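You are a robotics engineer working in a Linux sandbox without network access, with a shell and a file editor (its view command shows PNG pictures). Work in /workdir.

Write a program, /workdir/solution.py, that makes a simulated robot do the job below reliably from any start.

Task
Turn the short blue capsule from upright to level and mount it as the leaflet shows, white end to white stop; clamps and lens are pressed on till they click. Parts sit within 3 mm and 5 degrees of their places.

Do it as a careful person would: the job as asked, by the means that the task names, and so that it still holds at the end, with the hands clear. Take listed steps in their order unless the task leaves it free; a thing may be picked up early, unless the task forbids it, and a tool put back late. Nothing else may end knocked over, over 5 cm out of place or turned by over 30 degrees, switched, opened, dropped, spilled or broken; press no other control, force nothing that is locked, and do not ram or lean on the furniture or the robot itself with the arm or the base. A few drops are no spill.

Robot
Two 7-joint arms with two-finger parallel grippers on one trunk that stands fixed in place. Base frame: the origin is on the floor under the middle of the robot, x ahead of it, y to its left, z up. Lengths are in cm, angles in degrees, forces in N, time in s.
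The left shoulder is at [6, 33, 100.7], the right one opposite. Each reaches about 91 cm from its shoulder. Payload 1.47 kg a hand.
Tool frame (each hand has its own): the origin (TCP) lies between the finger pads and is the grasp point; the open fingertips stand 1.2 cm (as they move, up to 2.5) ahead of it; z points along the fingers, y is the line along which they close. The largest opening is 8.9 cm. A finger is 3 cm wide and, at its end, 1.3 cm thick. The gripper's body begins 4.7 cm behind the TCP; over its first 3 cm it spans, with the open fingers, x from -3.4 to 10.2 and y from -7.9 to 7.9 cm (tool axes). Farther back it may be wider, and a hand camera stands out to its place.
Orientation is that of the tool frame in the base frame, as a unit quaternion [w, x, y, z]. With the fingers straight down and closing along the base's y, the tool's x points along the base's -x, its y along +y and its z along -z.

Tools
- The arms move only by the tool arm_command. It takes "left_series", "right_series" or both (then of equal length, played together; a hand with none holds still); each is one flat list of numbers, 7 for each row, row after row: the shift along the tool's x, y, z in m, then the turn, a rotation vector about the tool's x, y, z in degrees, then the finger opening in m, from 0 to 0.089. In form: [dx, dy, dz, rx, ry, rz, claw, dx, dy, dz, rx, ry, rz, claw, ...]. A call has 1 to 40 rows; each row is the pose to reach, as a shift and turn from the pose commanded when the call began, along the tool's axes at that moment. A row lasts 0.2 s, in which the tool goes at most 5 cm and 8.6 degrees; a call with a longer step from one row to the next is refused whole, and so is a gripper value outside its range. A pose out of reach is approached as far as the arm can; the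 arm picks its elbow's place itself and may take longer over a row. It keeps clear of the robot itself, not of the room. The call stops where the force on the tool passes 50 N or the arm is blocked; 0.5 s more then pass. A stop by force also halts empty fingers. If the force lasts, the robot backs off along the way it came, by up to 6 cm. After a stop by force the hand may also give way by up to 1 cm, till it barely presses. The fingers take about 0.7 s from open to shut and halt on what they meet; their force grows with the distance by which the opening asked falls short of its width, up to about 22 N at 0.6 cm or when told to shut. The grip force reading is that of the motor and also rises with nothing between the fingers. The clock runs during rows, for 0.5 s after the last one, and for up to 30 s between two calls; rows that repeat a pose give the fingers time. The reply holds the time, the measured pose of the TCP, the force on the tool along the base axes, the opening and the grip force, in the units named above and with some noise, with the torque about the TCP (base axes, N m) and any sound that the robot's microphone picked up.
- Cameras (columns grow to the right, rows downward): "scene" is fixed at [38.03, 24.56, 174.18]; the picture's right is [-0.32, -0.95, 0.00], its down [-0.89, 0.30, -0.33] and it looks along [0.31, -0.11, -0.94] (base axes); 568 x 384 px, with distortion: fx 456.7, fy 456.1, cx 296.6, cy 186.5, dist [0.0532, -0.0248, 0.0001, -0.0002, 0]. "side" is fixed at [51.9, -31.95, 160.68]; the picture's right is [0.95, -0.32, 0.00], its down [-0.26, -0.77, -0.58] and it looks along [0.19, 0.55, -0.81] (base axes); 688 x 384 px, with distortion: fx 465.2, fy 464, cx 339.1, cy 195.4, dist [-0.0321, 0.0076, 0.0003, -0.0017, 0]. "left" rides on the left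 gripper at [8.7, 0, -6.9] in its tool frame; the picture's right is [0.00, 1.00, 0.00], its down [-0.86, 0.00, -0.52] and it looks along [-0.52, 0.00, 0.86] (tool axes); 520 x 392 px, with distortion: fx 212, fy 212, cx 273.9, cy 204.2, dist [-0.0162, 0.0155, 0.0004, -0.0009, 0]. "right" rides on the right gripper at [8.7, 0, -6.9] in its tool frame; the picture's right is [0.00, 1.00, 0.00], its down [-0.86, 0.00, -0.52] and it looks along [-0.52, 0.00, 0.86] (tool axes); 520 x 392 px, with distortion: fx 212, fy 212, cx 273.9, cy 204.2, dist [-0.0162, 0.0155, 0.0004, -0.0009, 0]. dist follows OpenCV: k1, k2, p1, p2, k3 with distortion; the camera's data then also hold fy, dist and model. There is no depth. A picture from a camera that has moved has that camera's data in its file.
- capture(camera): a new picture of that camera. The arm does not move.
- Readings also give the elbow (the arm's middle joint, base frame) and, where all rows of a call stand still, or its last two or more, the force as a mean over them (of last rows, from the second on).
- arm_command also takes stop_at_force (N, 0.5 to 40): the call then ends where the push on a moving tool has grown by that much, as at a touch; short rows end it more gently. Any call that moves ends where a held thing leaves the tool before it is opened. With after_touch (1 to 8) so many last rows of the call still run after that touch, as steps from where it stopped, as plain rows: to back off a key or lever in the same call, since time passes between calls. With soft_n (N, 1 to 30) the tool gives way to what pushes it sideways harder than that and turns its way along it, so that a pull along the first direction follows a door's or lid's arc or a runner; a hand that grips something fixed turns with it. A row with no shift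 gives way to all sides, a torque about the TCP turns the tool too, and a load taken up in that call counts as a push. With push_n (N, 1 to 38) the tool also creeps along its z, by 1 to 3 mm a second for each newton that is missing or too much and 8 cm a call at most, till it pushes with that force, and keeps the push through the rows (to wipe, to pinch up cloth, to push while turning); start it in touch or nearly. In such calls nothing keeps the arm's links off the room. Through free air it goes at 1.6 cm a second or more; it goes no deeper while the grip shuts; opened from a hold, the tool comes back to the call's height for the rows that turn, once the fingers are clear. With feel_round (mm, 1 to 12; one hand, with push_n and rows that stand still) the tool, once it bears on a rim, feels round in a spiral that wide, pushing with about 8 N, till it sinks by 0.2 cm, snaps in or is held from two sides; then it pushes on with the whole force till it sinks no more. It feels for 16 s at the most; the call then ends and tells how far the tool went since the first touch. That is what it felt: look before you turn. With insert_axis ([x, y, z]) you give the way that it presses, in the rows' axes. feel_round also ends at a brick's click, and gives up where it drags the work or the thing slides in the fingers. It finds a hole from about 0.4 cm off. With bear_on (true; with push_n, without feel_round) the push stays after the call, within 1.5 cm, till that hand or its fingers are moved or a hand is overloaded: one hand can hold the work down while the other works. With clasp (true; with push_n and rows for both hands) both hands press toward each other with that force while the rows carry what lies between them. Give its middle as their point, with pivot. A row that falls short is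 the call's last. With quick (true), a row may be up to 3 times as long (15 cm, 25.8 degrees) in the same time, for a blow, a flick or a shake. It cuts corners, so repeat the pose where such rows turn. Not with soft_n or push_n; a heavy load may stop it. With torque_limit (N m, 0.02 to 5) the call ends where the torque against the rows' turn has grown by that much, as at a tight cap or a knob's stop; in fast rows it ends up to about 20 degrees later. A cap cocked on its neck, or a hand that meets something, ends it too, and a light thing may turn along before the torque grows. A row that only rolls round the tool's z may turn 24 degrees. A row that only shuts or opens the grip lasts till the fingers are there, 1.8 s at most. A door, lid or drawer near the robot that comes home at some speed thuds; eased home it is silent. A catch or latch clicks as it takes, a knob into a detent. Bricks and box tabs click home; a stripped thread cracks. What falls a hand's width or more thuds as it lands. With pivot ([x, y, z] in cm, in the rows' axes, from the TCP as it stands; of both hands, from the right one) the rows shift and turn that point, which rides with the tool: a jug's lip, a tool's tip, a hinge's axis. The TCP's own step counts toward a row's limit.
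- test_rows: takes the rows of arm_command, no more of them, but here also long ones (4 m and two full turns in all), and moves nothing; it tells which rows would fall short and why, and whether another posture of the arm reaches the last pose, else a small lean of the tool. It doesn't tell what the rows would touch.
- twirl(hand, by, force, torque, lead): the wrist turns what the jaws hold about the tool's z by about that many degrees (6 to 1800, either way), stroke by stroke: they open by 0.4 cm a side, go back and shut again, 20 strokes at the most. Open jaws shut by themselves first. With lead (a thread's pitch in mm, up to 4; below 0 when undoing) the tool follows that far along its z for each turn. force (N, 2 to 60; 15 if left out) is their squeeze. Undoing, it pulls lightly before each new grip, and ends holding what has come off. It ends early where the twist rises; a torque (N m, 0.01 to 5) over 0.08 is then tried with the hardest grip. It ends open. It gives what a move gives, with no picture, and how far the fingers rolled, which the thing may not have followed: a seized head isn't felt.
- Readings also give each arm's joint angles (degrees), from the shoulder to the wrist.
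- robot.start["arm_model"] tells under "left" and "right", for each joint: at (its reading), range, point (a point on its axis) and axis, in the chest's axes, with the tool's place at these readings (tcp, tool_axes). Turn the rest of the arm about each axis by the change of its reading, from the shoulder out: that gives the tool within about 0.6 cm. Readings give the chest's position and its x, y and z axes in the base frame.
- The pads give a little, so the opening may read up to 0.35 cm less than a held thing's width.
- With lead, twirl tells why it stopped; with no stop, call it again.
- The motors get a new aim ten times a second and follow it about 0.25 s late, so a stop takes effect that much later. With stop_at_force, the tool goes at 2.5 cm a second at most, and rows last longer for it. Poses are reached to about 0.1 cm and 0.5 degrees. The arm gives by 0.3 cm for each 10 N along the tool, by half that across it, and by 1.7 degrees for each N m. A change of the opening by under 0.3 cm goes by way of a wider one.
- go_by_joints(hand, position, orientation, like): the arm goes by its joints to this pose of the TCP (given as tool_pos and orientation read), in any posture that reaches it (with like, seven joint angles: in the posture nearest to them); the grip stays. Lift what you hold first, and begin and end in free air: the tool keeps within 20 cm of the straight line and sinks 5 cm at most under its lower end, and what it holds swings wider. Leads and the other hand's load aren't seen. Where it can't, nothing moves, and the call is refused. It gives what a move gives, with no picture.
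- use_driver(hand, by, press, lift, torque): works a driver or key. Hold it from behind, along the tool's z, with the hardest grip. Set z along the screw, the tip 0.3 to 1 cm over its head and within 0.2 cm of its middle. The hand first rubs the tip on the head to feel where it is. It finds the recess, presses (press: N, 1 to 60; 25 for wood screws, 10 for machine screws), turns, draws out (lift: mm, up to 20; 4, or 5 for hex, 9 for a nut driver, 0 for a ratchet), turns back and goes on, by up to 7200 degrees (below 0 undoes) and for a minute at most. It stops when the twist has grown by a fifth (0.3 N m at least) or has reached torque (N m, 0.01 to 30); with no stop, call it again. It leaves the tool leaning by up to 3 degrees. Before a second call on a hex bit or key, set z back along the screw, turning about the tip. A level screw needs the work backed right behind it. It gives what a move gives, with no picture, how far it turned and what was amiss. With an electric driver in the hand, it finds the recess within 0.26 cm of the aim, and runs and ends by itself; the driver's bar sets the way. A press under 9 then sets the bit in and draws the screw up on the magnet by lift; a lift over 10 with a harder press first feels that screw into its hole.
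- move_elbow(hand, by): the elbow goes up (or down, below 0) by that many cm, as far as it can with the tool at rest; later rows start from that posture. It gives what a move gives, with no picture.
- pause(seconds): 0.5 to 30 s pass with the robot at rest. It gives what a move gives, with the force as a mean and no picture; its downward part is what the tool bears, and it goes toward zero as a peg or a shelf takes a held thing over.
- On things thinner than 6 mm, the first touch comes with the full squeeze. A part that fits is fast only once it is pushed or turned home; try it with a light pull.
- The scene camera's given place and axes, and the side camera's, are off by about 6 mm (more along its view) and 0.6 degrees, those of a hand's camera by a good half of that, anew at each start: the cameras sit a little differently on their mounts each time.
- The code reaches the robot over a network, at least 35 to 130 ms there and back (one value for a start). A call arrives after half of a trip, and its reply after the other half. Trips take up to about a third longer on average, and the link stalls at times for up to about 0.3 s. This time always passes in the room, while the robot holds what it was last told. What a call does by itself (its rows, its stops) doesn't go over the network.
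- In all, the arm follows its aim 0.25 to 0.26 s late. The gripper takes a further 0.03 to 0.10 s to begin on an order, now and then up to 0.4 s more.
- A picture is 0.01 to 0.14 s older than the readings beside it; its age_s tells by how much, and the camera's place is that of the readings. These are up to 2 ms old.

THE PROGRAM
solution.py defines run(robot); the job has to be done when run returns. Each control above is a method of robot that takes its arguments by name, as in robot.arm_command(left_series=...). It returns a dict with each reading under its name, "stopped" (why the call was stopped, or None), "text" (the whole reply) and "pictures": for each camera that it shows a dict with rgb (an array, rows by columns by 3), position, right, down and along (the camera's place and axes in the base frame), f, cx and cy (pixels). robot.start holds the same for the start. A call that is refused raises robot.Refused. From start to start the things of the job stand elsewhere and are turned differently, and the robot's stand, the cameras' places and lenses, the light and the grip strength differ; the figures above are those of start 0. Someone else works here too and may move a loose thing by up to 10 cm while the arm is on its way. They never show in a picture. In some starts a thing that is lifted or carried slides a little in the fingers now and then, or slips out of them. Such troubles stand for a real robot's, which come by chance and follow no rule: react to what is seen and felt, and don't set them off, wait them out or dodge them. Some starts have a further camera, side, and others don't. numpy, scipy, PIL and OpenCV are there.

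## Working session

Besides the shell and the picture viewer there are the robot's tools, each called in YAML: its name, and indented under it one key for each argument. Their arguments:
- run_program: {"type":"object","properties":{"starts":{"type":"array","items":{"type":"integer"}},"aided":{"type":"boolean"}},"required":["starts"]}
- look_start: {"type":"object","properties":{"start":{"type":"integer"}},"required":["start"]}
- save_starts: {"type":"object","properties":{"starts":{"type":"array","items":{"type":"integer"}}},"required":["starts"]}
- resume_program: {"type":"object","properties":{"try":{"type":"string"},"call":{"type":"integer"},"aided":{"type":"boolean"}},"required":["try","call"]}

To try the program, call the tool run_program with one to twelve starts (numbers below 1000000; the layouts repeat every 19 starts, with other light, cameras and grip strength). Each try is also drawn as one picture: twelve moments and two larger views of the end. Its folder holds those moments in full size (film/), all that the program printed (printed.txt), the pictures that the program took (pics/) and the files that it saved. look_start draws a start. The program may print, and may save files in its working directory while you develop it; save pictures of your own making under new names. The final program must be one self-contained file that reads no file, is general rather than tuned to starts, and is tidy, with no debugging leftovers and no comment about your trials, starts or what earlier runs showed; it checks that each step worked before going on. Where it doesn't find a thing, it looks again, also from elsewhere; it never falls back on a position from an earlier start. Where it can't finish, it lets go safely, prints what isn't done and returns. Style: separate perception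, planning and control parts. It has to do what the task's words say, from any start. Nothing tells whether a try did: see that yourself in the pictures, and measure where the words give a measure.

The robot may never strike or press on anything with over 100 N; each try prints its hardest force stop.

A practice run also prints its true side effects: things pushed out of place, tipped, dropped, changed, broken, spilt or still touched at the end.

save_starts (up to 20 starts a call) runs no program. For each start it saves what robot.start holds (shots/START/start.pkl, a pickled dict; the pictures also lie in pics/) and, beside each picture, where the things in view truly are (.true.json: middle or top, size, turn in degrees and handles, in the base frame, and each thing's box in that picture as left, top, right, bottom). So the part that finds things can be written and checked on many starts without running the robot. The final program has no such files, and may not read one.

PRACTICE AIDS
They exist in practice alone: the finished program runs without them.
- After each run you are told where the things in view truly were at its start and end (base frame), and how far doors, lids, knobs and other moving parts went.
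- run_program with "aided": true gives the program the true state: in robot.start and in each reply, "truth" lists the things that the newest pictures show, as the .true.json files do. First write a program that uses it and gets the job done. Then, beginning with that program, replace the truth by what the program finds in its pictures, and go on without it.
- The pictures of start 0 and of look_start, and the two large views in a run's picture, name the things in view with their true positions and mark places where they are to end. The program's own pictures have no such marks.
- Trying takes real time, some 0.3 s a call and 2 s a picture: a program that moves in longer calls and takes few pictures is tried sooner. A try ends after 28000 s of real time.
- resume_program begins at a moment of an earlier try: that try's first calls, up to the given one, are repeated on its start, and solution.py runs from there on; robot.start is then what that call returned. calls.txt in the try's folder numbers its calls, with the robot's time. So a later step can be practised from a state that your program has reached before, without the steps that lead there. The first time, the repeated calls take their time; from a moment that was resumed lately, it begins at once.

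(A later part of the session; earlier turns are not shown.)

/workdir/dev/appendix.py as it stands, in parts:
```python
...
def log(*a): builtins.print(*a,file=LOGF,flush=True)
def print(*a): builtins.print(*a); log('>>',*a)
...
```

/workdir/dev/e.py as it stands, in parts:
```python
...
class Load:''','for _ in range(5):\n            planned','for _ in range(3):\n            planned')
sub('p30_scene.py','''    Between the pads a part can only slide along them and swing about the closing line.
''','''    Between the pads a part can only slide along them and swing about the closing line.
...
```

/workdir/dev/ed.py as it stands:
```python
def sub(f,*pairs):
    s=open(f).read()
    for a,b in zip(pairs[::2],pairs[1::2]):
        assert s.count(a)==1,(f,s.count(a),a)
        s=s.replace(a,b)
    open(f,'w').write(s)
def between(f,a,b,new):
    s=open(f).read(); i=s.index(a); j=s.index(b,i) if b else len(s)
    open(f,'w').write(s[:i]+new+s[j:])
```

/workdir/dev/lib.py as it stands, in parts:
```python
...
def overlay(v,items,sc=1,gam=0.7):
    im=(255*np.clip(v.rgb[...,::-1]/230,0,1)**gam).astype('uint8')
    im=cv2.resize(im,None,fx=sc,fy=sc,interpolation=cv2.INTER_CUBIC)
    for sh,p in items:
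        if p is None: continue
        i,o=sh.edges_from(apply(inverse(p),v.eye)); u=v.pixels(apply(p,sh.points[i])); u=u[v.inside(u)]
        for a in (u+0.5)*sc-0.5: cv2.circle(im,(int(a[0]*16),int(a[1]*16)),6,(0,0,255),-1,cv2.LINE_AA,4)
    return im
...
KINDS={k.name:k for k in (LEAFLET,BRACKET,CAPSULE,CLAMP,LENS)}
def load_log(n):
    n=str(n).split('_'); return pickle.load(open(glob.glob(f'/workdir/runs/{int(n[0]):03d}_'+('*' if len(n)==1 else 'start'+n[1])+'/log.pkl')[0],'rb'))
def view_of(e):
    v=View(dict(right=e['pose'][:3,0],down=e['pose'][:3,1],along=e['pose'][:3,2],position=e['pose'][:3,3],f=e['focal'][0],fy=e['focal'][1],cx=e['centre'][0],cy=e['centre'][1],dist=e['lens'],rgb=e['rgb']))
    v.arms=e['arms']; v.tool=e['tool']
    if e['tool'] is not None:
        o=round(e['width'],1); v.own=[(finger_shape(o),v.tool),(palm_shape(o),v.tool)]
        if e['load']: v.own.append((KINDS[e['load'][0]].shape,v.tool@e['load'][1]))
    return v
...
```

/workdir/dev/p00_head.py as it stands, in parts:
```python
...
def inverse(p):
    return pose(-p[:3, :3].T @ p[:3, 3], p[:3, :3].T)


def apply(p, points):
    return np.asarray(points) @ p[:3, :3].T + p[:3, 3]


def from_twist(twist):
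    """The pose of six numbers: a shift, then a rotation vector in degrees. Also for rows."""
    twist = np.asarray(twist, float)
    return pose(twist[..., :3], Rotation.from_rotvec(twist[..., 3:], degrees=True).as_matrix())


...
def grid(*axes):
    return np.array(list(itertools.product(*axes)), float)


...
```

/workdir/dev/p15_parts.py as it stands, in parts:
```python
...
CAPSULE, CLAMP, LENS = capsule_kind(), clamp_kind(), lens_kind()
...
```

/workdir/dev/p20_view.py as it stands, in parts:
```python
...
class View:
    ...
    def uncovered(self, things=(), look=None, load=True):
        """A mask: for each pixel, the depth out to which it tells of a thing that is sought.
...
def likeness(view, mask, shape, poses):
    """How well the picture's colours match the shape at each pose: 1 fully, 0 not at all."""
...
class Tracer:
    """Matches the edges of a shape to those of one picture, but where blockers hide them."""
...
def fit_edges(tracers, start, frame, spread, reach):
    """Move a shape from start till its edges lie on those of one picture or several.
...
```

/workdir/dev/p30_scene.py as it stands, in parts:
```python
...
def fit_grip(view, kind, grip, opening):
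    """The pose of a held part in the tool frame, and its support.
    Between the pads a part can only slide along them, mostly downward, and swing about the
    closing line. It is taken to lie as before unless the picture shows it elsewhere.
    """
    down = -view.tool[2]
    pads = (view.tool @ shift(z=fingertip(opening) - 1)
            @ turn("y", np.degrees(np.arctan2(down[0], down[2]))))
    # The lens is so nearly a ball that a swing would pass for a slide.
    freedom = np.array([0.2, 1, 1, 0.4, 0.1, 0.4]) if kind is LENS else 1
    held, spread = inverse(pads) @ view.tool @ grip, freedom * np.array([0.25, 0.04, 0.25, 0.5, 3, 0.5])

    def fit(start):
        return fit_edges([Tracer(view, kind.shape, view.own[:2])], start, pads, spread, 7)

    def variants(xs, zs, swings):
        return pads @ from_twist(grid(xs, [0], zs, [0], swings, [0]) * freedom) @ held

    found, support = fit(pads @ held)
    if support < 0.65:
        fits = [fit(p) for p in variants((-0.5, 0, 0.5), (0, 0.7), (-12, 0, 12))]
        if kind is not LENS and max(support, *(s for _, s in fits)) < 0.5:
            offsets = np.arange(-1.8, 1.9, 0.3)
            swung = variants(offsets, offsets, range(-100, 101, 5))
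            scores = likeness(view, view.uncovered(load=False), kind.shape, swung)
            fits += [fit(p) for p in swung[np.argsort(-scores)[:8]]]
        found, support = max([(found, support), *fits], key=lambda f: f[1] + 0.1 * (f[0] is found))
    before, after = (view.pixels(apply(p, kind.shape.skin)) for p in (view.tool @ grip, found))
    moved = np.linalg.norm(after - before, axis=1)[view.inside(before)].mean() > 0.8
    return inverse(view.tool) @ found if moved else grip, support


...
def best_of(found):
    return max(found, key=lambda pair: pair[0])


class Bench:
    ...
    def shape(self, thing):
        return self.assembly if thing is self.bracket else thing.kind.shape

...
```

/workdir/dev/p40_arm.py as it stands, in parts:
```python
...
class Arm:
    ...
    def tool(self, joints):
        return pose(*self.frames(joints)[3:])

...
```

```bash
cd /workdir/runs; n=$(grep -n "ROUTE lens" 032_start111/log.txt | head -1 | cut -d: -f1); tail -n +$n 032_start111/log.txt | sed -E 's/ +/ /g; s/stopped in row ([0-9]+).*/STOP\1/' | cut -c1-170 | head -230
```

```text
ROUTE lens right g1 c=0.3 q=[ 12 32 1 91 1 47 -10] at [ 69. -18.09 74. ] up[0. 0. 1.] -> right g1 c=0.2 q=[26 30 1 94 -3 46 12] at [63.29 -4.9 80.42] up[0. 0. 1.] SEAT 8.
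== take
 #118 t=225.5 l goj at [ 62.24 40.72 100.86] e[-0.07 -0.08 0.04] F[0. 0.9 0. ] w8.86 q[ 0 16 -5 91 -7 71 40] 
 #119 t=227.1 l goj at [ 34.36 61.4 107.33] e[ 0.01 -0.03 -0.02] F[-1.2 0.7 -0.6] w8.86 q[-43 -15 -2 115 0 80 0] 
 #120 t=228.5 r goj at [ 57.43 -47.29 99.23] e[0.11 0.05 0.01] F[0.9 0.1 0. ] w8.88 q[-16 8 0 105 0 63 -4] 
 #121 t=230.0 r goj at [ 67.72 -18.41 87.19] e[-0.11 0.14 0.02] F[-0.1 1.4 0.2] w8.88 q[10 30 3 95 0 45 -9] 
 #122 t=231.0 r rows1 at [ 67.86 -18.49 87.07] e[ 0.03 0.06 -0.1 ] F[ 0.13 0.21 -0.13] w4.6 
 #123 t=232.2 r rows3 at [ 67.86 -18.49 87.08] e[ 0.03 0.06 -0.09] F[-0.23 0.13 0.08] w4.6 
 look 30 right 0.6s 
 search lens 0.95 [ 69.87 -18.69 74. ] 0.1s
 refine lens [ 69.62 -18.94 74. ] d [-0.28 -0.23 0. -0. ] 1.00 
 #125 t=236.2 r rows11 {'stop_at_force': 6} at [ 68.48 -19.4 82.96] e[ 0.03 0.01 -0.02] F[-0.6 -0.3 0.3] w4.6 
 look 31 right 0.7s 
 refine lens [ 69.62 -18.94 74. ] d [0. 0. 0. 0.] 0.00 
 search lens 0.00 None 0.0s
 search lens 1.00 [ 77.45 -15.06 74. ] 0.0s
 refine lens [ 77.47 -14.9 74. ] d [ 0.04 0.16 0. -0. ] 0.92 
>> Trouble: the lens is not where the grasp was planned.
 #127 t=239.7 r rows9 at [ 67.42 -19.68 88.94] e[-0.06 0.11 0.05] F[-1. 0.7 0.3] w4.6 
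ROUTE lens right g3 c=0.2 q=[14 44 1 75 -4 41 9] at [ 77.47 -14.9 74. ] up[0. 0. 1.] -> right g3 c=0.1 q=[ 24 25 1 106 7 30 -17] at [63.29 -4.9 80.42] up[0. 0. 1.] SEAT 7
== take
 #128 t=248.2 r goj at [ 75.01 -15.1 87.23] e[ 0. 0.15 -0.04] F[0.3 0.7 0.9] w4.6 q[15 40 0 83 -4 38 10] 
 #129 t=249.0 r rows1 at [ 75.11 -15.28 87.32] e[ 0.1 -0.03 0.05] F[-0.06 -0.3 -0.41] w4.6 
 #130 t=250.2 r rows3 at [ 75.11 -15.28 87.32] e[ 0.1 -0.03 0.05] F[-0.05 0. 0.07] w4.6 
 look 32 right 0.7s 
 refine lens [ 77.45 -14.88 74. ] d [-0.02 0.01 0. 0. ] 0.94 
 #132 t=254.1 r rows11 {'stop_at_force': 6} at [ 75.11 -15.19 82.7 ] e[ 0.12 0.04 -0.15] F[ 0.7 0.4 -0.1] w4.6 
 look 33 right 0.7s 
 refine lens [ 77.52 -14.85 74. ] d [0.07 0.03 0. 0. ] 0.88 
 #134 t=257.7 r rows9 {'stop_at_force': 6} at [ 76.15 -14.96 79.97] e[ 0.08 0.09 -0.06] F[0.3 0.6 1. ] w4.6 
 look 34 right 0.7s 
 refine lens [ 77.49 -14.85 74. ] d [-0.03 0. 0. -0. ] 0.87 
 #136 t=260.9 r rows8 {'stop_at_force': 6} at [ 76.99 -14.97 77.29] e[-0.07 -0.06 0.08] F[0.6 0.1 0.1] w4.6 
 #137 t=262.1 r rows1 at [ 76.99 -14.97 77.28] e[-0.07 -0.06 0.07] F[ 0.06 0.12 -0.28] w2.18 
== mount
 #138 t=263.7 r rows5 {'stop_at_force': 4.5} at [ 77.02 -14.8 78.67] e[-0.04 0.11 -0.04] F[0.4 0.5 0.1] w2.18 
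 #139 t=266.7 r rows12 at [ 76.98 -14.81 87.87] e[-0.08 0.1 0.08] F[-0.8 -0.2 -0.7] w2.18 
 look 35 right 0.0s 
 grip lens d [ 0.05 0.01 -0.27 -0. -0.05 -0. ] 0.78 0.1s
 #141 t=268.6 r goj at [62.95 -5.17 87.82] e[ 0.03 0. -0.01] F[-0.2 -0.7 -0.2] w2.18 q[ 23 25 3 106 6 30 -16] 
 #142 t=269.8 r rows3 at [62.92 -5.1 87.84] e[0. 0.07 0.01] F[0.04 0.01 0. ] w2.18 
 look 36 right 0.0s 
 grip lens d [0. 0. 0. 0. 0. 0.] 0.85 1.1s
 refine bracket [63.42 -4.75 74. ] d [-0.19 -0.04 0. -0.28] 0.80 
 #144 t=272.9 r rows4 {'stop_at_force': 6} at [63.03 -5.04 87.37] e[-0.02 -0.01 0.04] F[-0.7 -0.5 0.2] w2.18 
 look 37 right 0.0s 
 grip lens d [0. 0. 0. 0. 0. 0.] 0.89 1.1s
 refine bracket [63.45 -4.81 74. ] d [0.02 0.06 0. 0. ] 0.84 
 #146 t=276.8 r rows8 {'stop_at_force': 6} at [63. -4.94 84.8 ] e[-0.07 0.14 -0.03] F[-0.2 0.6 0.1] w2.18 
 look 38 right 0.0s 
 grip lens d [-0.2 0.01 0.96 -0. 0.05 -0. ] 0.71 0.9s
 refine bracket [63.32 -4.74 74. ] d [ 0.06 -0.13 0. 0.02] 0.70 
 #148 t=279.8 r rows4 {'stop_at_force': 6} at [62.96 -5. 85.85] e[0.13 0.1 0.05] F[-0.2 -0.2 0. ] w2.18 
 look 39 right 0.0s 
 grip lens d [-0.28 0.05 1.06 -0.06 1.22 -0.02] 0.56 1.2s
 refine bracket [63.49 -4.76 74. ] d [-0.13 0.11 0. -0.05] 0.83 
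 #150 t=282.8 r rows3 at [63.02 -5.2 86.87] e[ 0.1 -0.09 -0.02] F[ 0. 0. -0.3] w2.18 
 #151 t=286.6 r rows16 {'stop_at_force': 2.0} at [62.92 -5.11 84.69] e[ 0. 0. -0.] F[-0.9 -0.4 0.1] w2.18 
 LOWER = -0.8030243224506393
 SEAT = False
 #152 t=288.2 r rows5 {'stop_at_force': 4.5} at [62.9 -5.06 86.17] e[-0.02 0.05 -0.02] F[ 0.5 -0.5 0.1] w2.18 
 #153 t=290.0 r rows6 at [62.93 -5.16 89.56] e[ 0.01 -0.05 -0.01] F[ 0.7 0.2 -0.1] w2.18 
 look 40 right 0.0s 
 grip lens d [-0.06 -0.01 0.52 0.01 -1.23 0. ] 0.33 1.0s
 #155 t=292.4 r rows3 at [62.9 -4.94 89.88] e[-0.02 0.17 -0.01] F[-0.1 1.1 0.4] w2.18 
 look 41 right 0.0s 
 grip lens d [ 0.06 -0. 0.04 -0. 1.19 -0. ] 0.34 1.0s
 refine bracket [63.41 -4.69 74. ] d [ 0.03 -0.1 0. -0.11] 0.81 
 #157 t=295.3 r rows4 {'stop_at_force': 6} at [62.87 -4.96 89.42] e[0.04 0.09 0.03] F[-0.2 0.3 -1. ] w2.18 
 look 42 right 0.0s 
 grip lens d [-0. -0. 0. 0. 0. 0.] 0.29 0.9s
 refine bracket [63.47 -4.74 74. ] d [-0.02 0.07 0. 0.08] 0.86 
 #159 t=299.1 r rows8 {'stop_at_force': 6} at [62.84 -5.1 87.01] e[-0.05 -0. 0.12] F[-0.4 0.4 0. ] w2.18 
 look 43 right 0.0s 
 grip lens d [-0.17 0.02 0.77 -0.03 1.26 -0.01] 0.71 1.0s
 refine bracket [63.39 -4.83 74. ] d [ 0.11 0.02 0. -0.04] 0.80 
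 #161 t=302.2 r rows4 {'stop_at_force': 6} at [62.81 -5.1 87.59] e[ 0.07 0.11 -0.09] F[-0.1 0.1 0.1] w2.18 
 look 44 right 0.0s 
 grip lens d [-0.14 -0. 0.79 0. 1.31 0. ] 0.65 1.1s
 refine bracket [63.43 -4.74 74. ] d [-0.08 -0.04 0. 0.12] 0.78 
 #163 t=305.1 r rows3 at [62.81 -5.23 88.52] e[ 0.09 -0.06 0.05] F[ 0. 0.4 -0.1] w2.18 
 #164 t=308.9 r rows16 {'stop_at_force': 2.0} at [62.77 -5.14 86.29] e[0.05 0.03 0.02] F[-0.6 0.3 -0.1] w2.18 
 LOWER = -0.7847386440724335
 SEAT = False
 #165 t=310.5 r rows5 {'stop_at_force': 4.5} at [62.82 -5.06 87.76] e[ 0.1 0.11 -0.01] F[ 0.1 -0.5 -0.9] w2.18 
 #166 t=312.3 r rows6 at [62.67 -5.19 91.13] e[-0.05 -0.02 -0.02] F[ 1. -0.3 -0.1] w2.18 
 look 45 right 0.0s 
 grip lens d [-0. -0. 0. 0. 0. 0.] 0.10 1.0s
 #168 t=314.7 r rows3 at [62.77 -5.17 91.51] e[0.05 0. 0.04] F[ 0.5 -0.1 -0.1] w2.18 
 look 46 right 0.0s 
 grip lens d [-0. -0. 0. 0. 0. 0.] 0.06 1.2s
 refine bracket [63.53 -4.82 74. ] d [-0.03 0.13 0. -0.07] 0.78 
 #170 t=318.0 r rows4 {'stop_at_force': 6} at [62.75 -5.16 90.9 ] e[-0.07 0.1 -0.07] F[-0.3 -0.8 -0.4] w2.18 
 look 47 right 0.0s 
 grip lens d [-0. -0. 0. 0. 0. 0.] 0.12 1.2s
 refine bracket [63.38 -4.75 74. ] d [ 0.08 -0.15 0. 0.02] 0.82 
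 #172 t=322.0 r rows8 {'stop_at_force': 6} at [62.63 -5.18 88.49] e[-0.04 0.01 0.02] F[-0.8 -1. 0.1] w2.18 
 look 48 right 0.0s 
 grip lens d [-0.14 0.02 0.84 -0.03 1.29 -0.01] 0.60 1.2s
 refine bracket [63.36 -4.83 74. ] d [ 0.07 0.05 0. -0.01] 0.78 
 #174 t=325.3 r rows4 {'stop_at_force': 6} at [62.53 -5.31 89.23] e[-0.05 -0.01 -0.09] F[-0.2 -0.1 -0.6] w2.18 
 look 49 right 0.0s 
 grip lens d [-0.1 0. 1.15 -0.01 -0.9 -0. ] 0.63 1.2s
 refine bracket [63.34 -4.83 74. ] d [ 0.01 -0.01 0. -0.05] 0.81 
 #176 t=328.4 r rows3 at [62.43 -5.35 90.42] e[ 0.05 0.08 -0.04] F[0.5 0.2 0.7] w2.18 
 #177 t=332.2 r rows16 {'stop_at_force': 2.0} at [62.37 -5.49 88.18] e[-0.01 -0.06 -0.08] F[0.1 0.3 0.3] w2.18 
 LOWER = -0.8774109306174722
 SEAT = False
>> Trouble: the lens does not go into its seat.
== put_aside
 #178 t=333.8 r rows5 {'stop_at_force': 4.5} at [62.36 -5.34 89.67] e[-0.02 0.09 -0.09] F[-0.1 0.7 0.7] w2.18 
 #179 t=335.6 r rows6 at [62.38 -5.55 93.14] e[-0. -0.12 0. ] F[0.7 0.3 0. ] w2.18 
 look 50 right 0.0s 
 grip lens d [-0. -0. 0. 0. 0. 0.] 0.15 1.2s
== set_down
 #181 t=338.7 r goj at [56.6 8.18 93.12] e[ 0.16 -0.17 -0.02] F[-0.1 -0.2 -0.4] w2.18 q[38 26 1 93 0 45 0] 
 #182 t=339.9 r rows3 at [56.43 8.43 93.12] e[-0.01 0.08 -0.02] F[ 0.04 0.11 -0.35] w2.18 
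 look 51 right 0.0s 
 grip lens d [-0. -0. 0. 0. 0. 0.] 0.00 1.2s
 #184 t=346.3 r rows20 {'stop_at_force': 5} at [56.43 8.3 84.58] e[-0.01 -0.05 -0.06] F[ 0.2 -0.1 0.2] w2.18 
 #185 t=349.7 r rows14 {'stop_at_force': 3} at [56.36 8.39 81.74] e[-0.08 0.04 -0.1 ] F[-0.6 0.9 0.4] w2.18 
 LOWER = -0.8974109306174824
 #186 t=350.7 r rows1 at [56.36 8.39 81.74] e[-0.08 0.04 -0.1 ] F[ 0.06 -0.18 -0.06] w4.6 
 #187 t=353.1 r rows9 at [55.27 7.28 87.54] e[ 0.06 -0.01 -0.07] F[1.4 0.7 0.4] w4.6 ['heard: thud, thud']
ROUTE lens right g1 c=0.3 q=[38 35 2 86 -1 49 0] at [57.37 9. 74. ] up[0. 0. 1.] -> right g1 c=0.2 q=[27 30 0 94 -2 47 12] at [63.34 -4.83 80.42] up[0. 0. 1.] SEAT 12.8s
== take
 #188 t=367.9 r goj at [56.25 8.23 87.17] e[-0.15 0.04 0. ] F[ 0. -0.4 0.4] w4.6 q[38 33 2 90 -1 46 0] 
 #189 t=368.7 r rows1 at [56.24 8.24 87.15] e[-0.16 0.05 -0.02] F[-0.28 -0.22 0.06] w4.6 
 #190 t=369.9 r rows3 at [56.24 8.24 87.16] e[-0.16 0.05 -0.01] F[ 0.02 -0.02 -0.18] w4.6 
 look 52 right 0.0s 
 search lens 0.00 None 0.1s
 search lens 0.00 None 0.0s
>> Trouble: the lens is no longer where it was.
 #192 t=372.6 r rows9 at [55.5 7.55 93.12] e[-0.11 0.03 0.05] F[-0.3 -0.3 -0.3] w4.6 
== track_down
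== overview
 #193 t=375.1 r goj at [ 59.02 -35.64 102.02] e[ 0.06 -0.01 -0.01] F[0.2 0.1 0.2] w4.6 q[ -2 6 -1 102 0 67 0] 
 #194 t=376.7 r goj at [ 34.26 -61.38 107.31] e[-0.09 -0.01 -0.04] F[0.8 0.4 0.2] w4.6 q[-44 -15 -1 115 0 80 0] 
 look 53 scene 0.0s 
 look 54 side 0.0s 
 search lens 0.00 None 0.1s
 search lens 0.00 None 0.1s
== examine
 #197 t=380.7 r goj at [ 57.27 -42.93 101.58] e[0.05 0.16 0.01] F[ 0.3 -0.9 0.6] w4.6 q[-16 7 2 101 10 71 -61] 
 #198 t=382.7 r goj at [ 64.81 -10.88 91.73] e[ 0.07 0.21 -0.09] F[-1.5 0. -0.2] w4.6 q[ 13 31 3 86 18 62 -121] 
 #199 t=384.6 r rows3 at [ 64.84 -11.04 91.83] e[0.1 0.05 0.01] F[-0.13 -0.07 -0.17] w4.6 
 look 55 right 0.0s 
 #201 t=388.2 r goj at [ 64.08 -10.5 91.89] e[ 0.04 -0.01 -0.09] F[-0.3 0.7 -0.6] w4.6 q[ 14 29 1 89 24 60 -17] 
 #202 t=391.1 r goj at [ 63.54 -10.12 92.21] e[ 0.1 -0.04 -0.06] F[-0.8 0.3 0. ] w4.6 q[16 27 -2 92 30 59 88] 
 #203 t=392.3 r rows3 at [ 63.54 -10.12 92.2 ] e[ 0.1 -0.04 -0.07] F[-0.2 0.11 -0.12] w4.6 
 look 56 right 0.0s 
 #205 t=395.5 r goj at [60.06 -6.46 90.41] e[ 0.03 -0.03 0.04] F[0.1 0.1 1.1] w4.6 q[25 27 1 92 0 59 0] 
 #206 t=398.1 r goj at [59.39 -1.4 92.29] e[0.13 0.14 0.02] F[0.6 0. 0.3] w4.6 q[ 37 27 2 92 -30 59 -88] 
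 #207 t=399.3 r rows3 at [59.3 -1.58 92.33] e[ 0.04 -0.04 0.06] F[ 0.2 -0.22 0.03] w4.6 
 look 57 right 0.0s 
 refine bracket [63.38 -4.82 74. ] d [-0.04 0.01 0. 0.04] 0.76 
 white 0.36
 SPACE lens 0.12 [ 53.83 -17.14 93.42] 7.0s
 #209 t=409.4 r goj at [59.97 -6.47 97.65] e[0.02 0.11 0. ] F[-0.5 0.5 0.6] w4.6 q[ 26 22 2 88 -6 66 -104] 
 #210 t=410.7 r goj at [ 60.56 -9.01 106.27] e[-0.04 0.09 0.23] F[-0.4 0.8 0.2] w4.6 q[ 13 17 5 84 18 72 -119] 
 #211 t=411.9 r rows3 at [ 60.67 -9.14 106.12] e[ 0.07 -0.04 0.08] F[0.14 0.08 0. ] w4.6 
 look 58 right 0.0s 
 search lens 0.00 None 0.2s
 #213 t=415.4 r goj at [ 55.28 -41.33 107.31] e[ 0.03 0.09 -0.07] F[ 0.2 -0.4 1.4] w4.6 q[ -7 1 -6 100 10 76 -60] 
 #214 t=417.4 r goj at [ 34.3 -61.19 107.34] e[-0.05 0.18 -0.01] F[-0.5 -0.6 0. ] w4.6 q[-44 -15 -1 115 0 80 0] 
 #215 t=419.5 l goj at [ 48.79 48.18 106.27] e[-0.06 0.01 0. ] F[-0.3 -1.3 -0.9] w8.86 q[ -4 -8 -11 111 -10 74 62] 
 #216 t=421.5 l goj at [ 56.46 25.98 106.19] e[0.02 0.08 0.15] F[ 0. -0.2 1.1] w8.86 q[ 26 0 -10 106 -21 69 124] 
 #217 t=422.7 l rows3 at [ 56.45 26.03 106.19] e[0.01 0.13 0.15] F[ 0.11 0.07 -0.1 ] w8.86 
 look 59 left 0.0s 
 search lens 0.00 None 0.2s
 #219 t=425.4 l goj at [ 48.67 48.02 106.63] e[-0.15 -0.07 0.09] F[-0.1 -0.8 0. ] w8.86 q[ -8 -8 -6 111 -10 74 62] 
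 #220 t=427.4 l goj at [ 34.24 61.39 107.33] e[-0.11 -0.04 -0.02] F[-0.2 0.7 -0.8] w8.86 q[-44 -15 -1 115 0 80 0] 
 #221 t=430.3 r goj at [ 48.9 -48.09 106.34] e[ 0.07 -0.03 0.03] F[ 0. 0.8 -0.3] w4.6 q[ 0 -8 -14 111 -10 74 62] 
 #222 t=432.3 r goj at [ 56.33 -25.88 106.06] e[-0.12 0.01 0.02] F[0.3 0. 0.1] w4.6 q[ 22 0 -6 106 -21 69 124] 
 #223 t=433.5 r rows3 at [ 56.39 -25.95 106.12] e[-0.06 -0.06 0.08] F[ 0.01 -0.07 0.36] w4.6 
 look 60 right 0.0s 
 search lens 0.00 None 0.2s
 #225 t=436.4 r goj at [ 48.68 -48.15 106.67] e[-0.11 -0.08 0.09] F[ 0.8 0.2 -0.8] w4.6 q[-11 -8 -4 111 -11 74 62] 
 #226 t=438.4 r goj at [ 34.31 -61.38 107.26] e[-0.04 -0.01 -0.09] F[-0.6 -0.4 0. ] w4.6 q[-45 -15 0 115 0 80 0] 
 #227 t=440.4 l goj at [ 66.72 29.56 104.23] e[ 0.1 -0.07 -0.1 ] F[-0.8 0.5 0.6] w8.86 q[ -5 5 6 109 18 38 -48] 
 #228 t=441.6 l rows3 at [ 66.62 29.62 104.18] e[-0. -0.01 -0.15] F[-0.21 0.1 0.15] w8.86 
 look 61 left 0.0s 
 search lens 0.00 None 0.2s
 #230 t=444.1 l goj at [ 34.21 61.36 107.55] e[-0.14 -0.07 0.2 ] F[ 0.1 -0.4 -0.6] w8.86 q[-44 -15 -1 115 0 80 0] 
 #231 t=446.3 r goj at [ 53.98 -50.22 105.71] e[-0.16 -0.06 0.13] F[0.6 0.9 0.2] w4.6 q[-20 -5 3 112 -8 59 23] 
 #232 t=448.5 r goj at [ 65.87 -23.54 104.37] e[-0.07 -0.21 0.04] F[-0.4 0. 1.1] w4.6 q[ 16 5 -5 109 -18 38 48] 
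 #233 t=450.4 r rows3 at [ 65.86 -23.38 104.29] e[-0.08 -0.05 -0.04] F[-0.15 0.03 0.12] w4.6 
 look 62 right 0.0s 
 search lens 0.00 None 0.2s
>> Trouble: the lens is nowhere to be seen.
== track_down
== overview
 #235 t=452.5 r goj at [ 53.9 -50.18 105.54] e[-0.19 -0.01 -0.03] F[ 0.4 -0.8 -1. ] w4.6 q[-12 -5 -4 112 -9 59 24] 
 #236 t=454.7 r goj at [ 34.52 -61.34 107.37] e[0.17 0.03 0.02] F[0.1 0.3 1.1] w4.6 q[-43 -15 -2 115 0 80 0] 
 look 63 scene 0.0s 
 look 64 side 0.0s 
 search lens 0.00 None 0.1s
 search lens 0.00 None 0.1s
== examine
 #239 t=458.8 r goj at [ 57.35 -43.13 101.52] e[ 0.01 -0.14 -0.04] F[ 0.1 0.2 -0.4] w4.6 q[-15 8 0 100 10 71 -61] 
 #240 t=460.8 r goj at [ 64.76 -11.25 91.85] e[-0.02 -0.18 0.03] F[-0.9 -0.6 0.5] w4.6 q[ 14 30 1 86 20 62 -122] 
 #241 t=462.8 r rows3 at [ 64.69 -11.12 91.79] e[-0.09 -0.05 -0.03] F[ 0.05 -0.01 -0.21] w4.6 
 look 65 right 0.0s 
 #243 t=466.3 r goj at [ 64.11 -10.39 91.94] e[ 0.04 0.09 -0.05] F[-0.5 -0.2 0.7] w4.6 q[ 16 29 -2 89 26 61 -18] 
 #244 t=469.1 r goj at [ 63.49 -10.06 92.26] e[ 0.01 0. -0.01] F[ 0.1 0. -0.2] w4.6 q[16 27 -3 92 30 59 88] 
 #245 t=470.3 r rows3 at [ 63.48 -10.06 92.24] e[-0. 0. -0.03] F[ 0.32 0.22 -0.02] w4.6 
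 look 66 right 0.0s 
 #247 t=473.5 r goj at [59.83 -6.41 90.33] e[-0.2 0.03 -0.04] F[ 0.1 -0.3 0.2] w4.6 q[26 27 1 92 0 58 0] 
 #248 t=476.0 r goj at [59.25 -1.5 92.2 ] e[-0.04 0.02 -0.07] F[0.4 0.2 0.4] w4.6 q[ 36 27 2 92 -30 59 -88] 
 #249 t=477.2 r rows3 at [59.26 -1.54 92.17] e[-0.03 -0.02 -0.1 ] F[0.09 0.06 0.01] w4.6 
 look 67 right 0.0s 
 refine bracket [63.21 -4.87 74. ] d [ 0.17 -0.06 0. 0.11] 0.77 
 white 0.45
 SPACE lens 0.11 [ 54.44 -17.87 93.32] 6.9s
 #251 t=487.0 r goj at [59.94 -6.46 97.72] e[-0.05 0.14 0.04] F[0.1 0.4 0.5] w4.6 q[ 25 22 3 88 -6 65 -104] 
 #252 t=488.3 r goj at [ 60.63 -9.09 106.11] e[0.03 0.01 0.07] F[0.1 0.2 0.1] w4.6 q[ 12 16 6 85 18 72 -119] 
 #253 t=489.5 r rows3 at [ 60.64 -9.09 106.12] e[0.04 0.01 0.08] F[0.06 0.24 0.36] w4.6 
 look 68 right 0.0s 
 search lens 0.00 None 0.2s
 #255 t=493.0 r goj at [ 55.31 -41.11 107.23] e[ 0.05 0.22 -0.13] F[ 0.2 -0.3 0. ] w4.6 q[ -9 1 -5 100 9 76 -60] 
 #256 t=494.9 r goj at [ 34.29 -61.35 107.37] e[-0.06 0.02 0.02] F[-0.5 -0.6 -1.2] w4.6 q[-45 -15 0 115 0 80 0] 
 #257 t=497.1 l goj at [ 48.78 48.24 106.24] e[-0.05 0. -0.05] F[-0.4 -1.2 1. ] w8.86 q[ -4 -8 -11 110 -10 74 62] 
 #258 t=499.1 l goj at [ 56.44 25.82 106.15] e[-0. -0.08 0.11] F[-0.5 0.4 0.1] w8.86 q[ 28 -1 -12 106 -21 69 124] 
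 #259 t=500.3 l rows3 at [ 56.44 25.84 106.15] e[-0. -0.06 0.11] F[ 0.12 -0.11 0.03] w8.86 
 look 69 left 0.0s 
 search lens 0.00 None 0.2s
 #261 t=503.1 l goj at [ 48.79 48.16 106.57] e[-0.01 0.01 0.02] F[-1.1 -0.4 1. ] w8.86 q[ -7 -8 -7 111 -11 74 62] 
 #262 t=505.1 l goj at [ 34.2 61.45 107.41] e[-0.15 0.02 0.06] F[ 0.7 0.1 -0.3] w8.86 q[-43 -15 -2 115 0 80 0] 
 #263 t=506.8 r goj at [ 44.43 -53.45 106.56] e[ 0.06 0.12 -0.08] F[-0.6 0.9 -0.3] w4.6 q[-15 -10 -10 112 -7 76 41] 
 #264 t=508.4 r goj at [ 52.56 -41.62 106.07] e[0.12 0.01 0.03] F[-0.8 -0.2 -0.6] w4.6 q[ 16 -6 -20 109 -14 73 83] 
```

View /workdir/runs/032_start111/film.png

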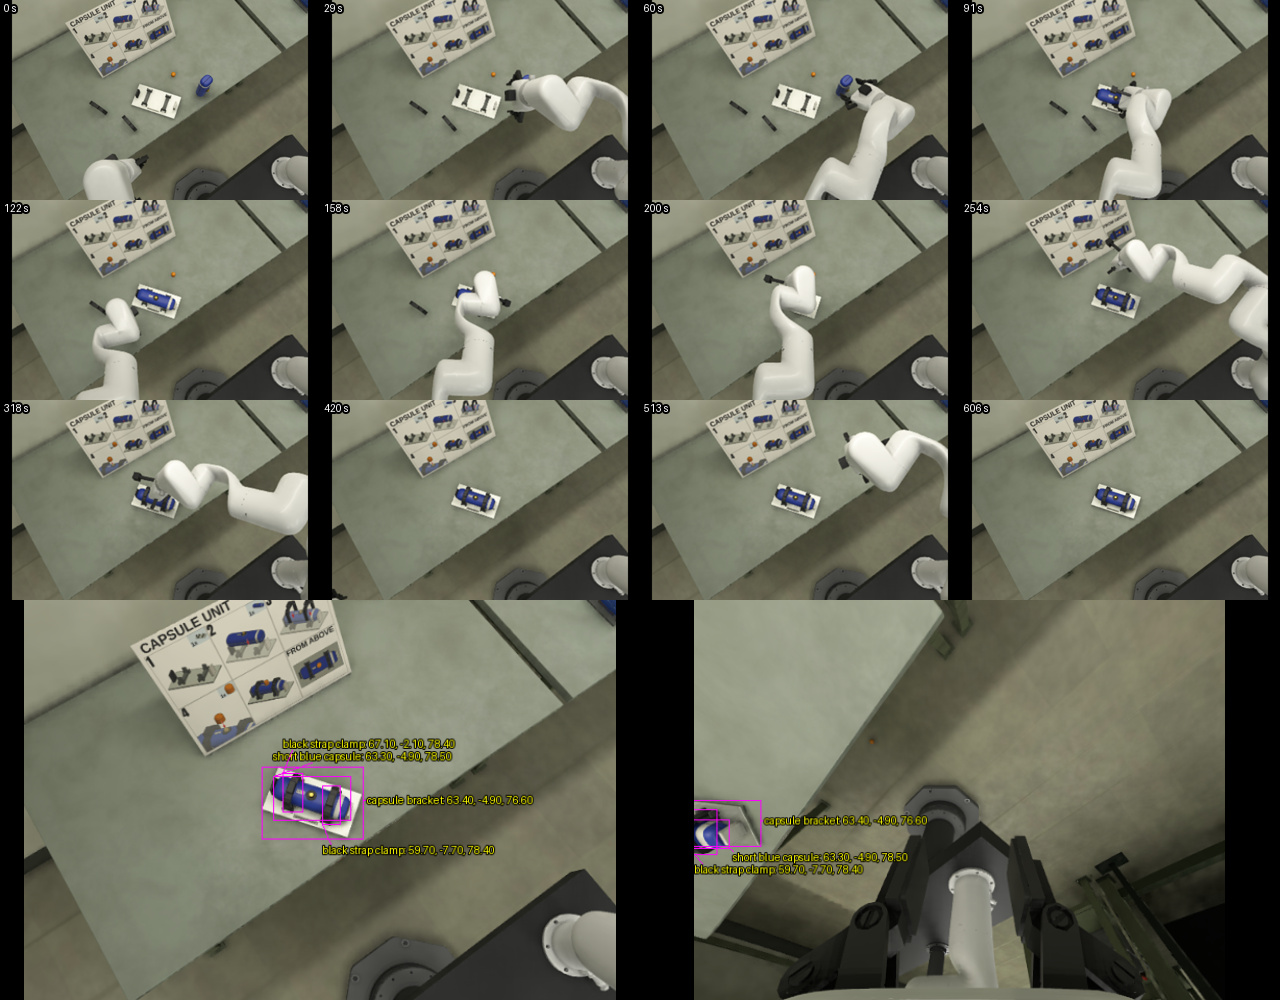

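```bash
cd /workdir/dev; export OMP_NUM_THREADS=1 OPENBLAS_NUM_THREADS=1; cat > /tmp/tg.py <<'E'
exec(open('/workdir/dev/lib.py').read())
L=load_log('32_111'); ims=[]
for i in (35,36,37,38,39,43):
    e=L[i]; v=view_of(e); g=L[i+1]['load'][1]
    im=overlay(v,[(LENS.shape,v.tool@g)],4); ims.append(im[4*175:4*305,4*210:4*340])
cv2.imwrite('/workdir/m1.png',np.vstack([np.hstack(ims[:3]),np.hstack(ims[3:])]))
E
python /tmp/tg.py
```

```text
(no output)
```

View /workdir/m1.png

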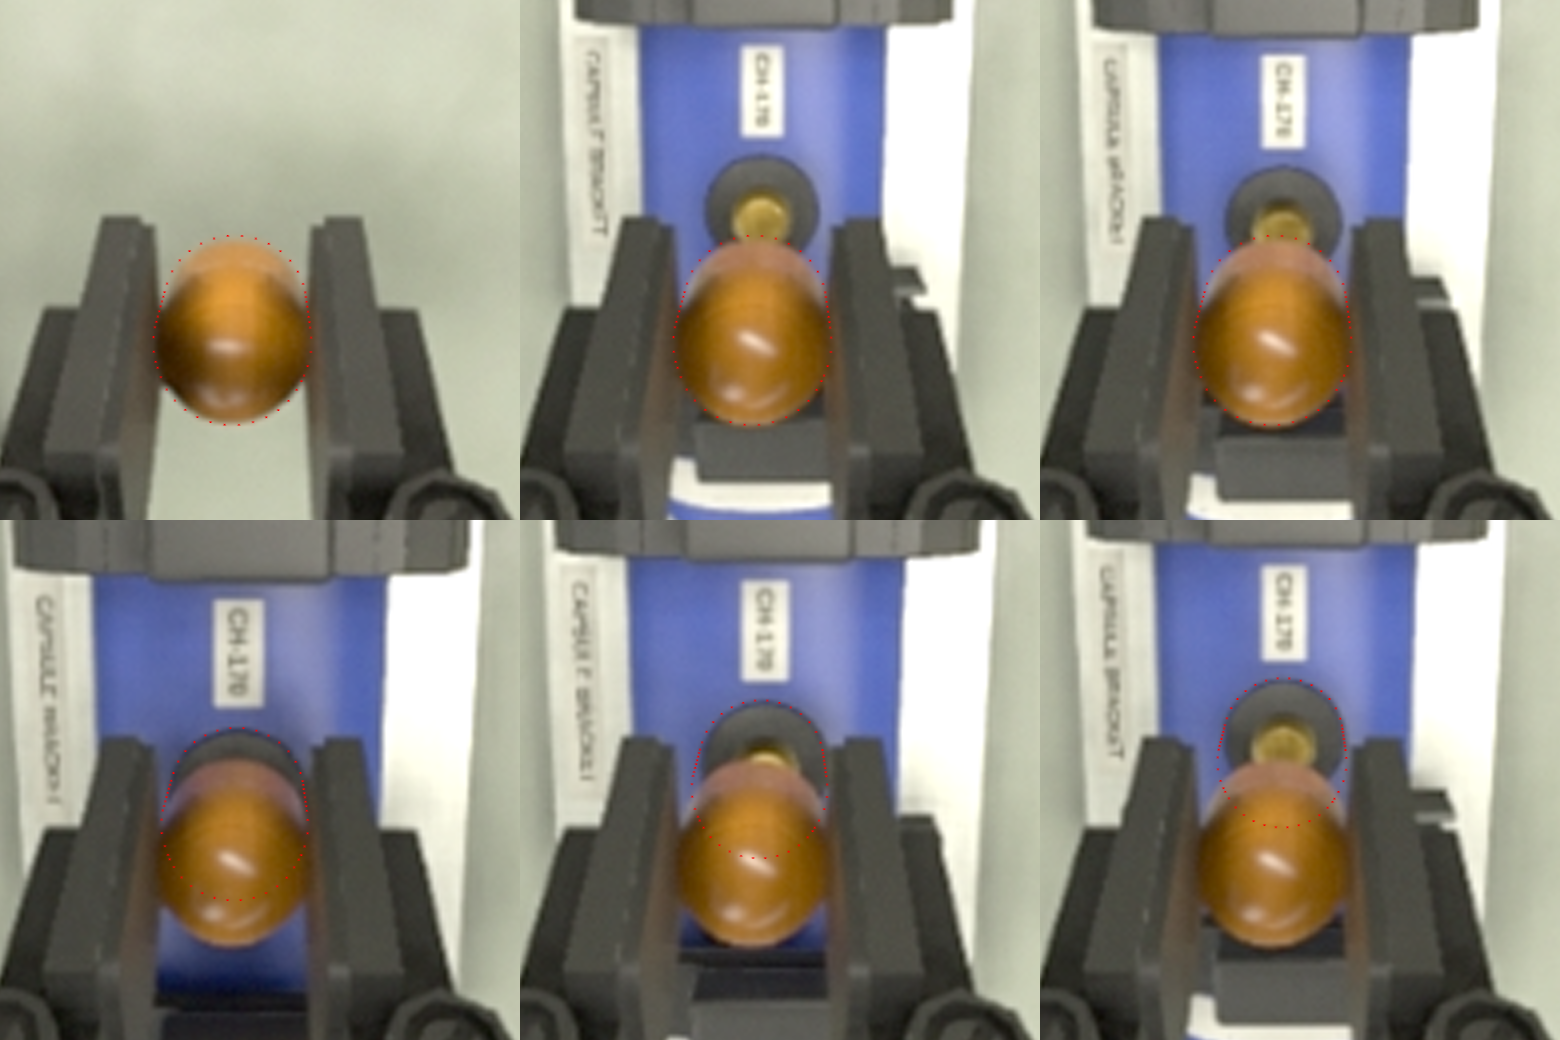

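```bash
cd /workdir/dev; export OMP_NUM_THREADS=1 OPENBLAS_NUM_THREADS=1; cat > /tmp/e4.py <<'E'
exec(open('/workdir/dev/ed.py').read())
between('p30_scene.py','''    held, spread = inverse''','''    before, after =''','''    spread = np.array([0.25, 0.04, 0.25, 0.5, 3, 0.5]) * freedom
    held, mask = view.tool @ grip, view.uncovered(load=False)

    def fit(start, reach=7, bonus=0.0):
        p, support = fit_edges([Tracer(view, kind.shape, view.own[:2])], start, pads, spread, reach)
        return support + 2 * likeness(view, mask, kind.shape, p[None])[0] + bonus, support, p

    def variants(xs, zs, swings):
        return pads @ from_twist(grid(xs, [0], zs, [0], swings, [0]) * freedom) @ inverse(pads) @ held

    fits = [fit(held, 2, 0.1), fit(held, 7, 0.1)]
    if best_of(fits)[1] < 0.65:
        fits += map(fit, variants((-0.5, 0, 0.5), (0, 0.7), (-12, 0, 12)))
    if best_of(fits)[1] < 0.5 and kind is not LENS:
        offsets = np.arange(-1.8, 1.9, 0.3)
        swung = variants(offsets, offsets, range(-100, 101, 5))
        fits += map(fit, swung[np.argsort(-likeness(view, mask, kind.shape, swung))[:8]])
    _, support, found = best_of(fits)
''')
sub('p30_scene.py','for p in (view.tool @ grip, found))','for p in (held, found))')
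E
python /tmp/e4.py; cat > tgrip.py <<'E'
exec(open('lib.py').read())
E=collections.defaultdict(list)
for f in sorted(sum([glob.glob(f'/workdir/runs/{r}*/log.pkl') for r in sys.argv[1].split(',')],[])):
    L=pickle.load(open(f,'rb')); g=None
    for i,e in enumerate(L):
        if not e['load']: g=None; continue
        kind=KINDS[e['load'][0]]
        if sys.argv[2:] and kind.name not in sys.argv[2:]: continue
        if g is None: g=g0=e['load'][1]; seq=[]; E[kind.name].append((f.split('/')[-2],i,seq))
        v=view_of(e); gn,s=fit_grip(v,kind,g,round(e['width'],1))
        if s>0.4: g=gn
        if e['truth']:
            ts=[t for t in e['truth'] if t['name'].split()[-1]==kind.name]
            if not ts: continue
            def err(g):
                bel=apply(e['tool']@g,kind.shape.centre); t=min(ts,key=lambda t:np.linalg.norm(np.array(t['centre'])-bel)); return bel-t['centre']
        else:
            def err(g): return apply(e['tool']@g,kind.shape.centre)-apply(e['tool']@g0,kind.shape.centre)
        old=L[i+1]['load'][1] if i+1<len(L) and L[i+1]['load'] else g
        seq.append((*err(g),*err(old),s))
for k,v in E.items():
    a=np.concatenate([np.array(s).reshape(-1,7) for _,_,s in v]); a=a[np.abs(a[:,:3]).max(1)<2]
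    print(k,len(a),'rms new',np.sqrt((a[:,:3]**2).mean(0)),'old',np.sqrt((a[:,3:6]**2).mean(0)),'max',np.abs(a[:,:6]).max(0),'supp',np.percentile(a[:,6],[0,5,50]))
    for n,i,s in v:
        s=np.array(s).reshape(-1,7)
        if len(s) and np.abs(s[:,:3]).max()>0.35: print('  ',n,i,s[np.abs(s[:,:3]).max(1).argmax()])
E
(python tgrip.py 032 > /tmp/a.txt 2>&1 &); python tgrip.py 023,024,025,026 > /tmp/b.txt 2>&1; cat /tmp/a.txt; echo; cat /tmp/b.txt
```

```text
capsule 48 rms new [0.1  0.14 0.14] old [0.1  0.14 0.14] max [0.23 0.74 0.34 0.23 0.74 0.35] supp [0.59 0.66 0.82]
   032_start100 9 [ 0.12  0.74 -0.29  0.12  0.74 -0.29  0.88]
clamp 134 rms new [0.07 0.05 0.31] old [0.07 0.06 0.31] max [0.18 0.17 1.27 0.18 0.17 1.27] supp [0.27 0.68 0.78]
   032_start102 16 [-0.    0.11 -1.27 -0.    0.07 -1.24  0.75]
   032_start106 31 [ 0.05 -0.02 -0.72  0.05 -0.02 -0.72  0.76]
   032_start111 24 [ 0.05  0.04 -0.88  0.05  0.04 -0.88  0.86]
lens 82 rms new [0.08 0.05 0.22] old [0.18 0.09 1.31] max [0.15 0.12 0.47 0.69 0.35 5.33] supp [0.65 0.74 0.89]
   032_start106 40 [-0.14  0.04 -0.47 -0.14  0.04 -0.47  0.92]

capsule 111 rms new [0.11 0.1  0.1 ] old [0.13 0.11 0.24] max [0.53 0.28 0.33 0.64 0.46 2.34] supp [0.57 0.64 0.81]
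   025_start11 9 [ 5.67 -0.03 -0.02  5.67 -0.03 -0.02  0.13]
   025_start4 9 [-0.27 -0.07  8.68 -0.27 -0.07  8.68  0.4 ]
   025_start9 10 [-0.53 -0.07 -0.18 -0.56 -0.08 -0.16  0.7 ]
clamp 298 rms new [0.08 0.08 0.15] old [0.08 0.08 0.15] max [0.24 0.26 0.4  0.24 0.26 0.41] supp [0.34 0.72 0.87]
   024_start3 31 [-0.18 -0.09 -0.37 -0.18 -0.09 -0.38  1.  ]
   026_start16 15 [-0.14 -0.17 -0.38 -0.16 -0.18 -0.41  0.73]
   026_start16 24 [ 0.08 -0.05 -0.4   0.08 -0.05 -0.4   0.77]
lens 164 rms new [0.1  0.11 0.12] old [0.12 0.11 0.2 ] max [0.29 0.77 0.74 0.28 0.77 0.74] supp [0.44 0.67 0.89]
   025_start9 66 [-0.08 -0.08 -0.74 -0.08 -0.08 -0.74  0.53]
   025_start9 73 [ 0.28  0.77 -0.07  0.28  0.77 -0.07  0.68]
```

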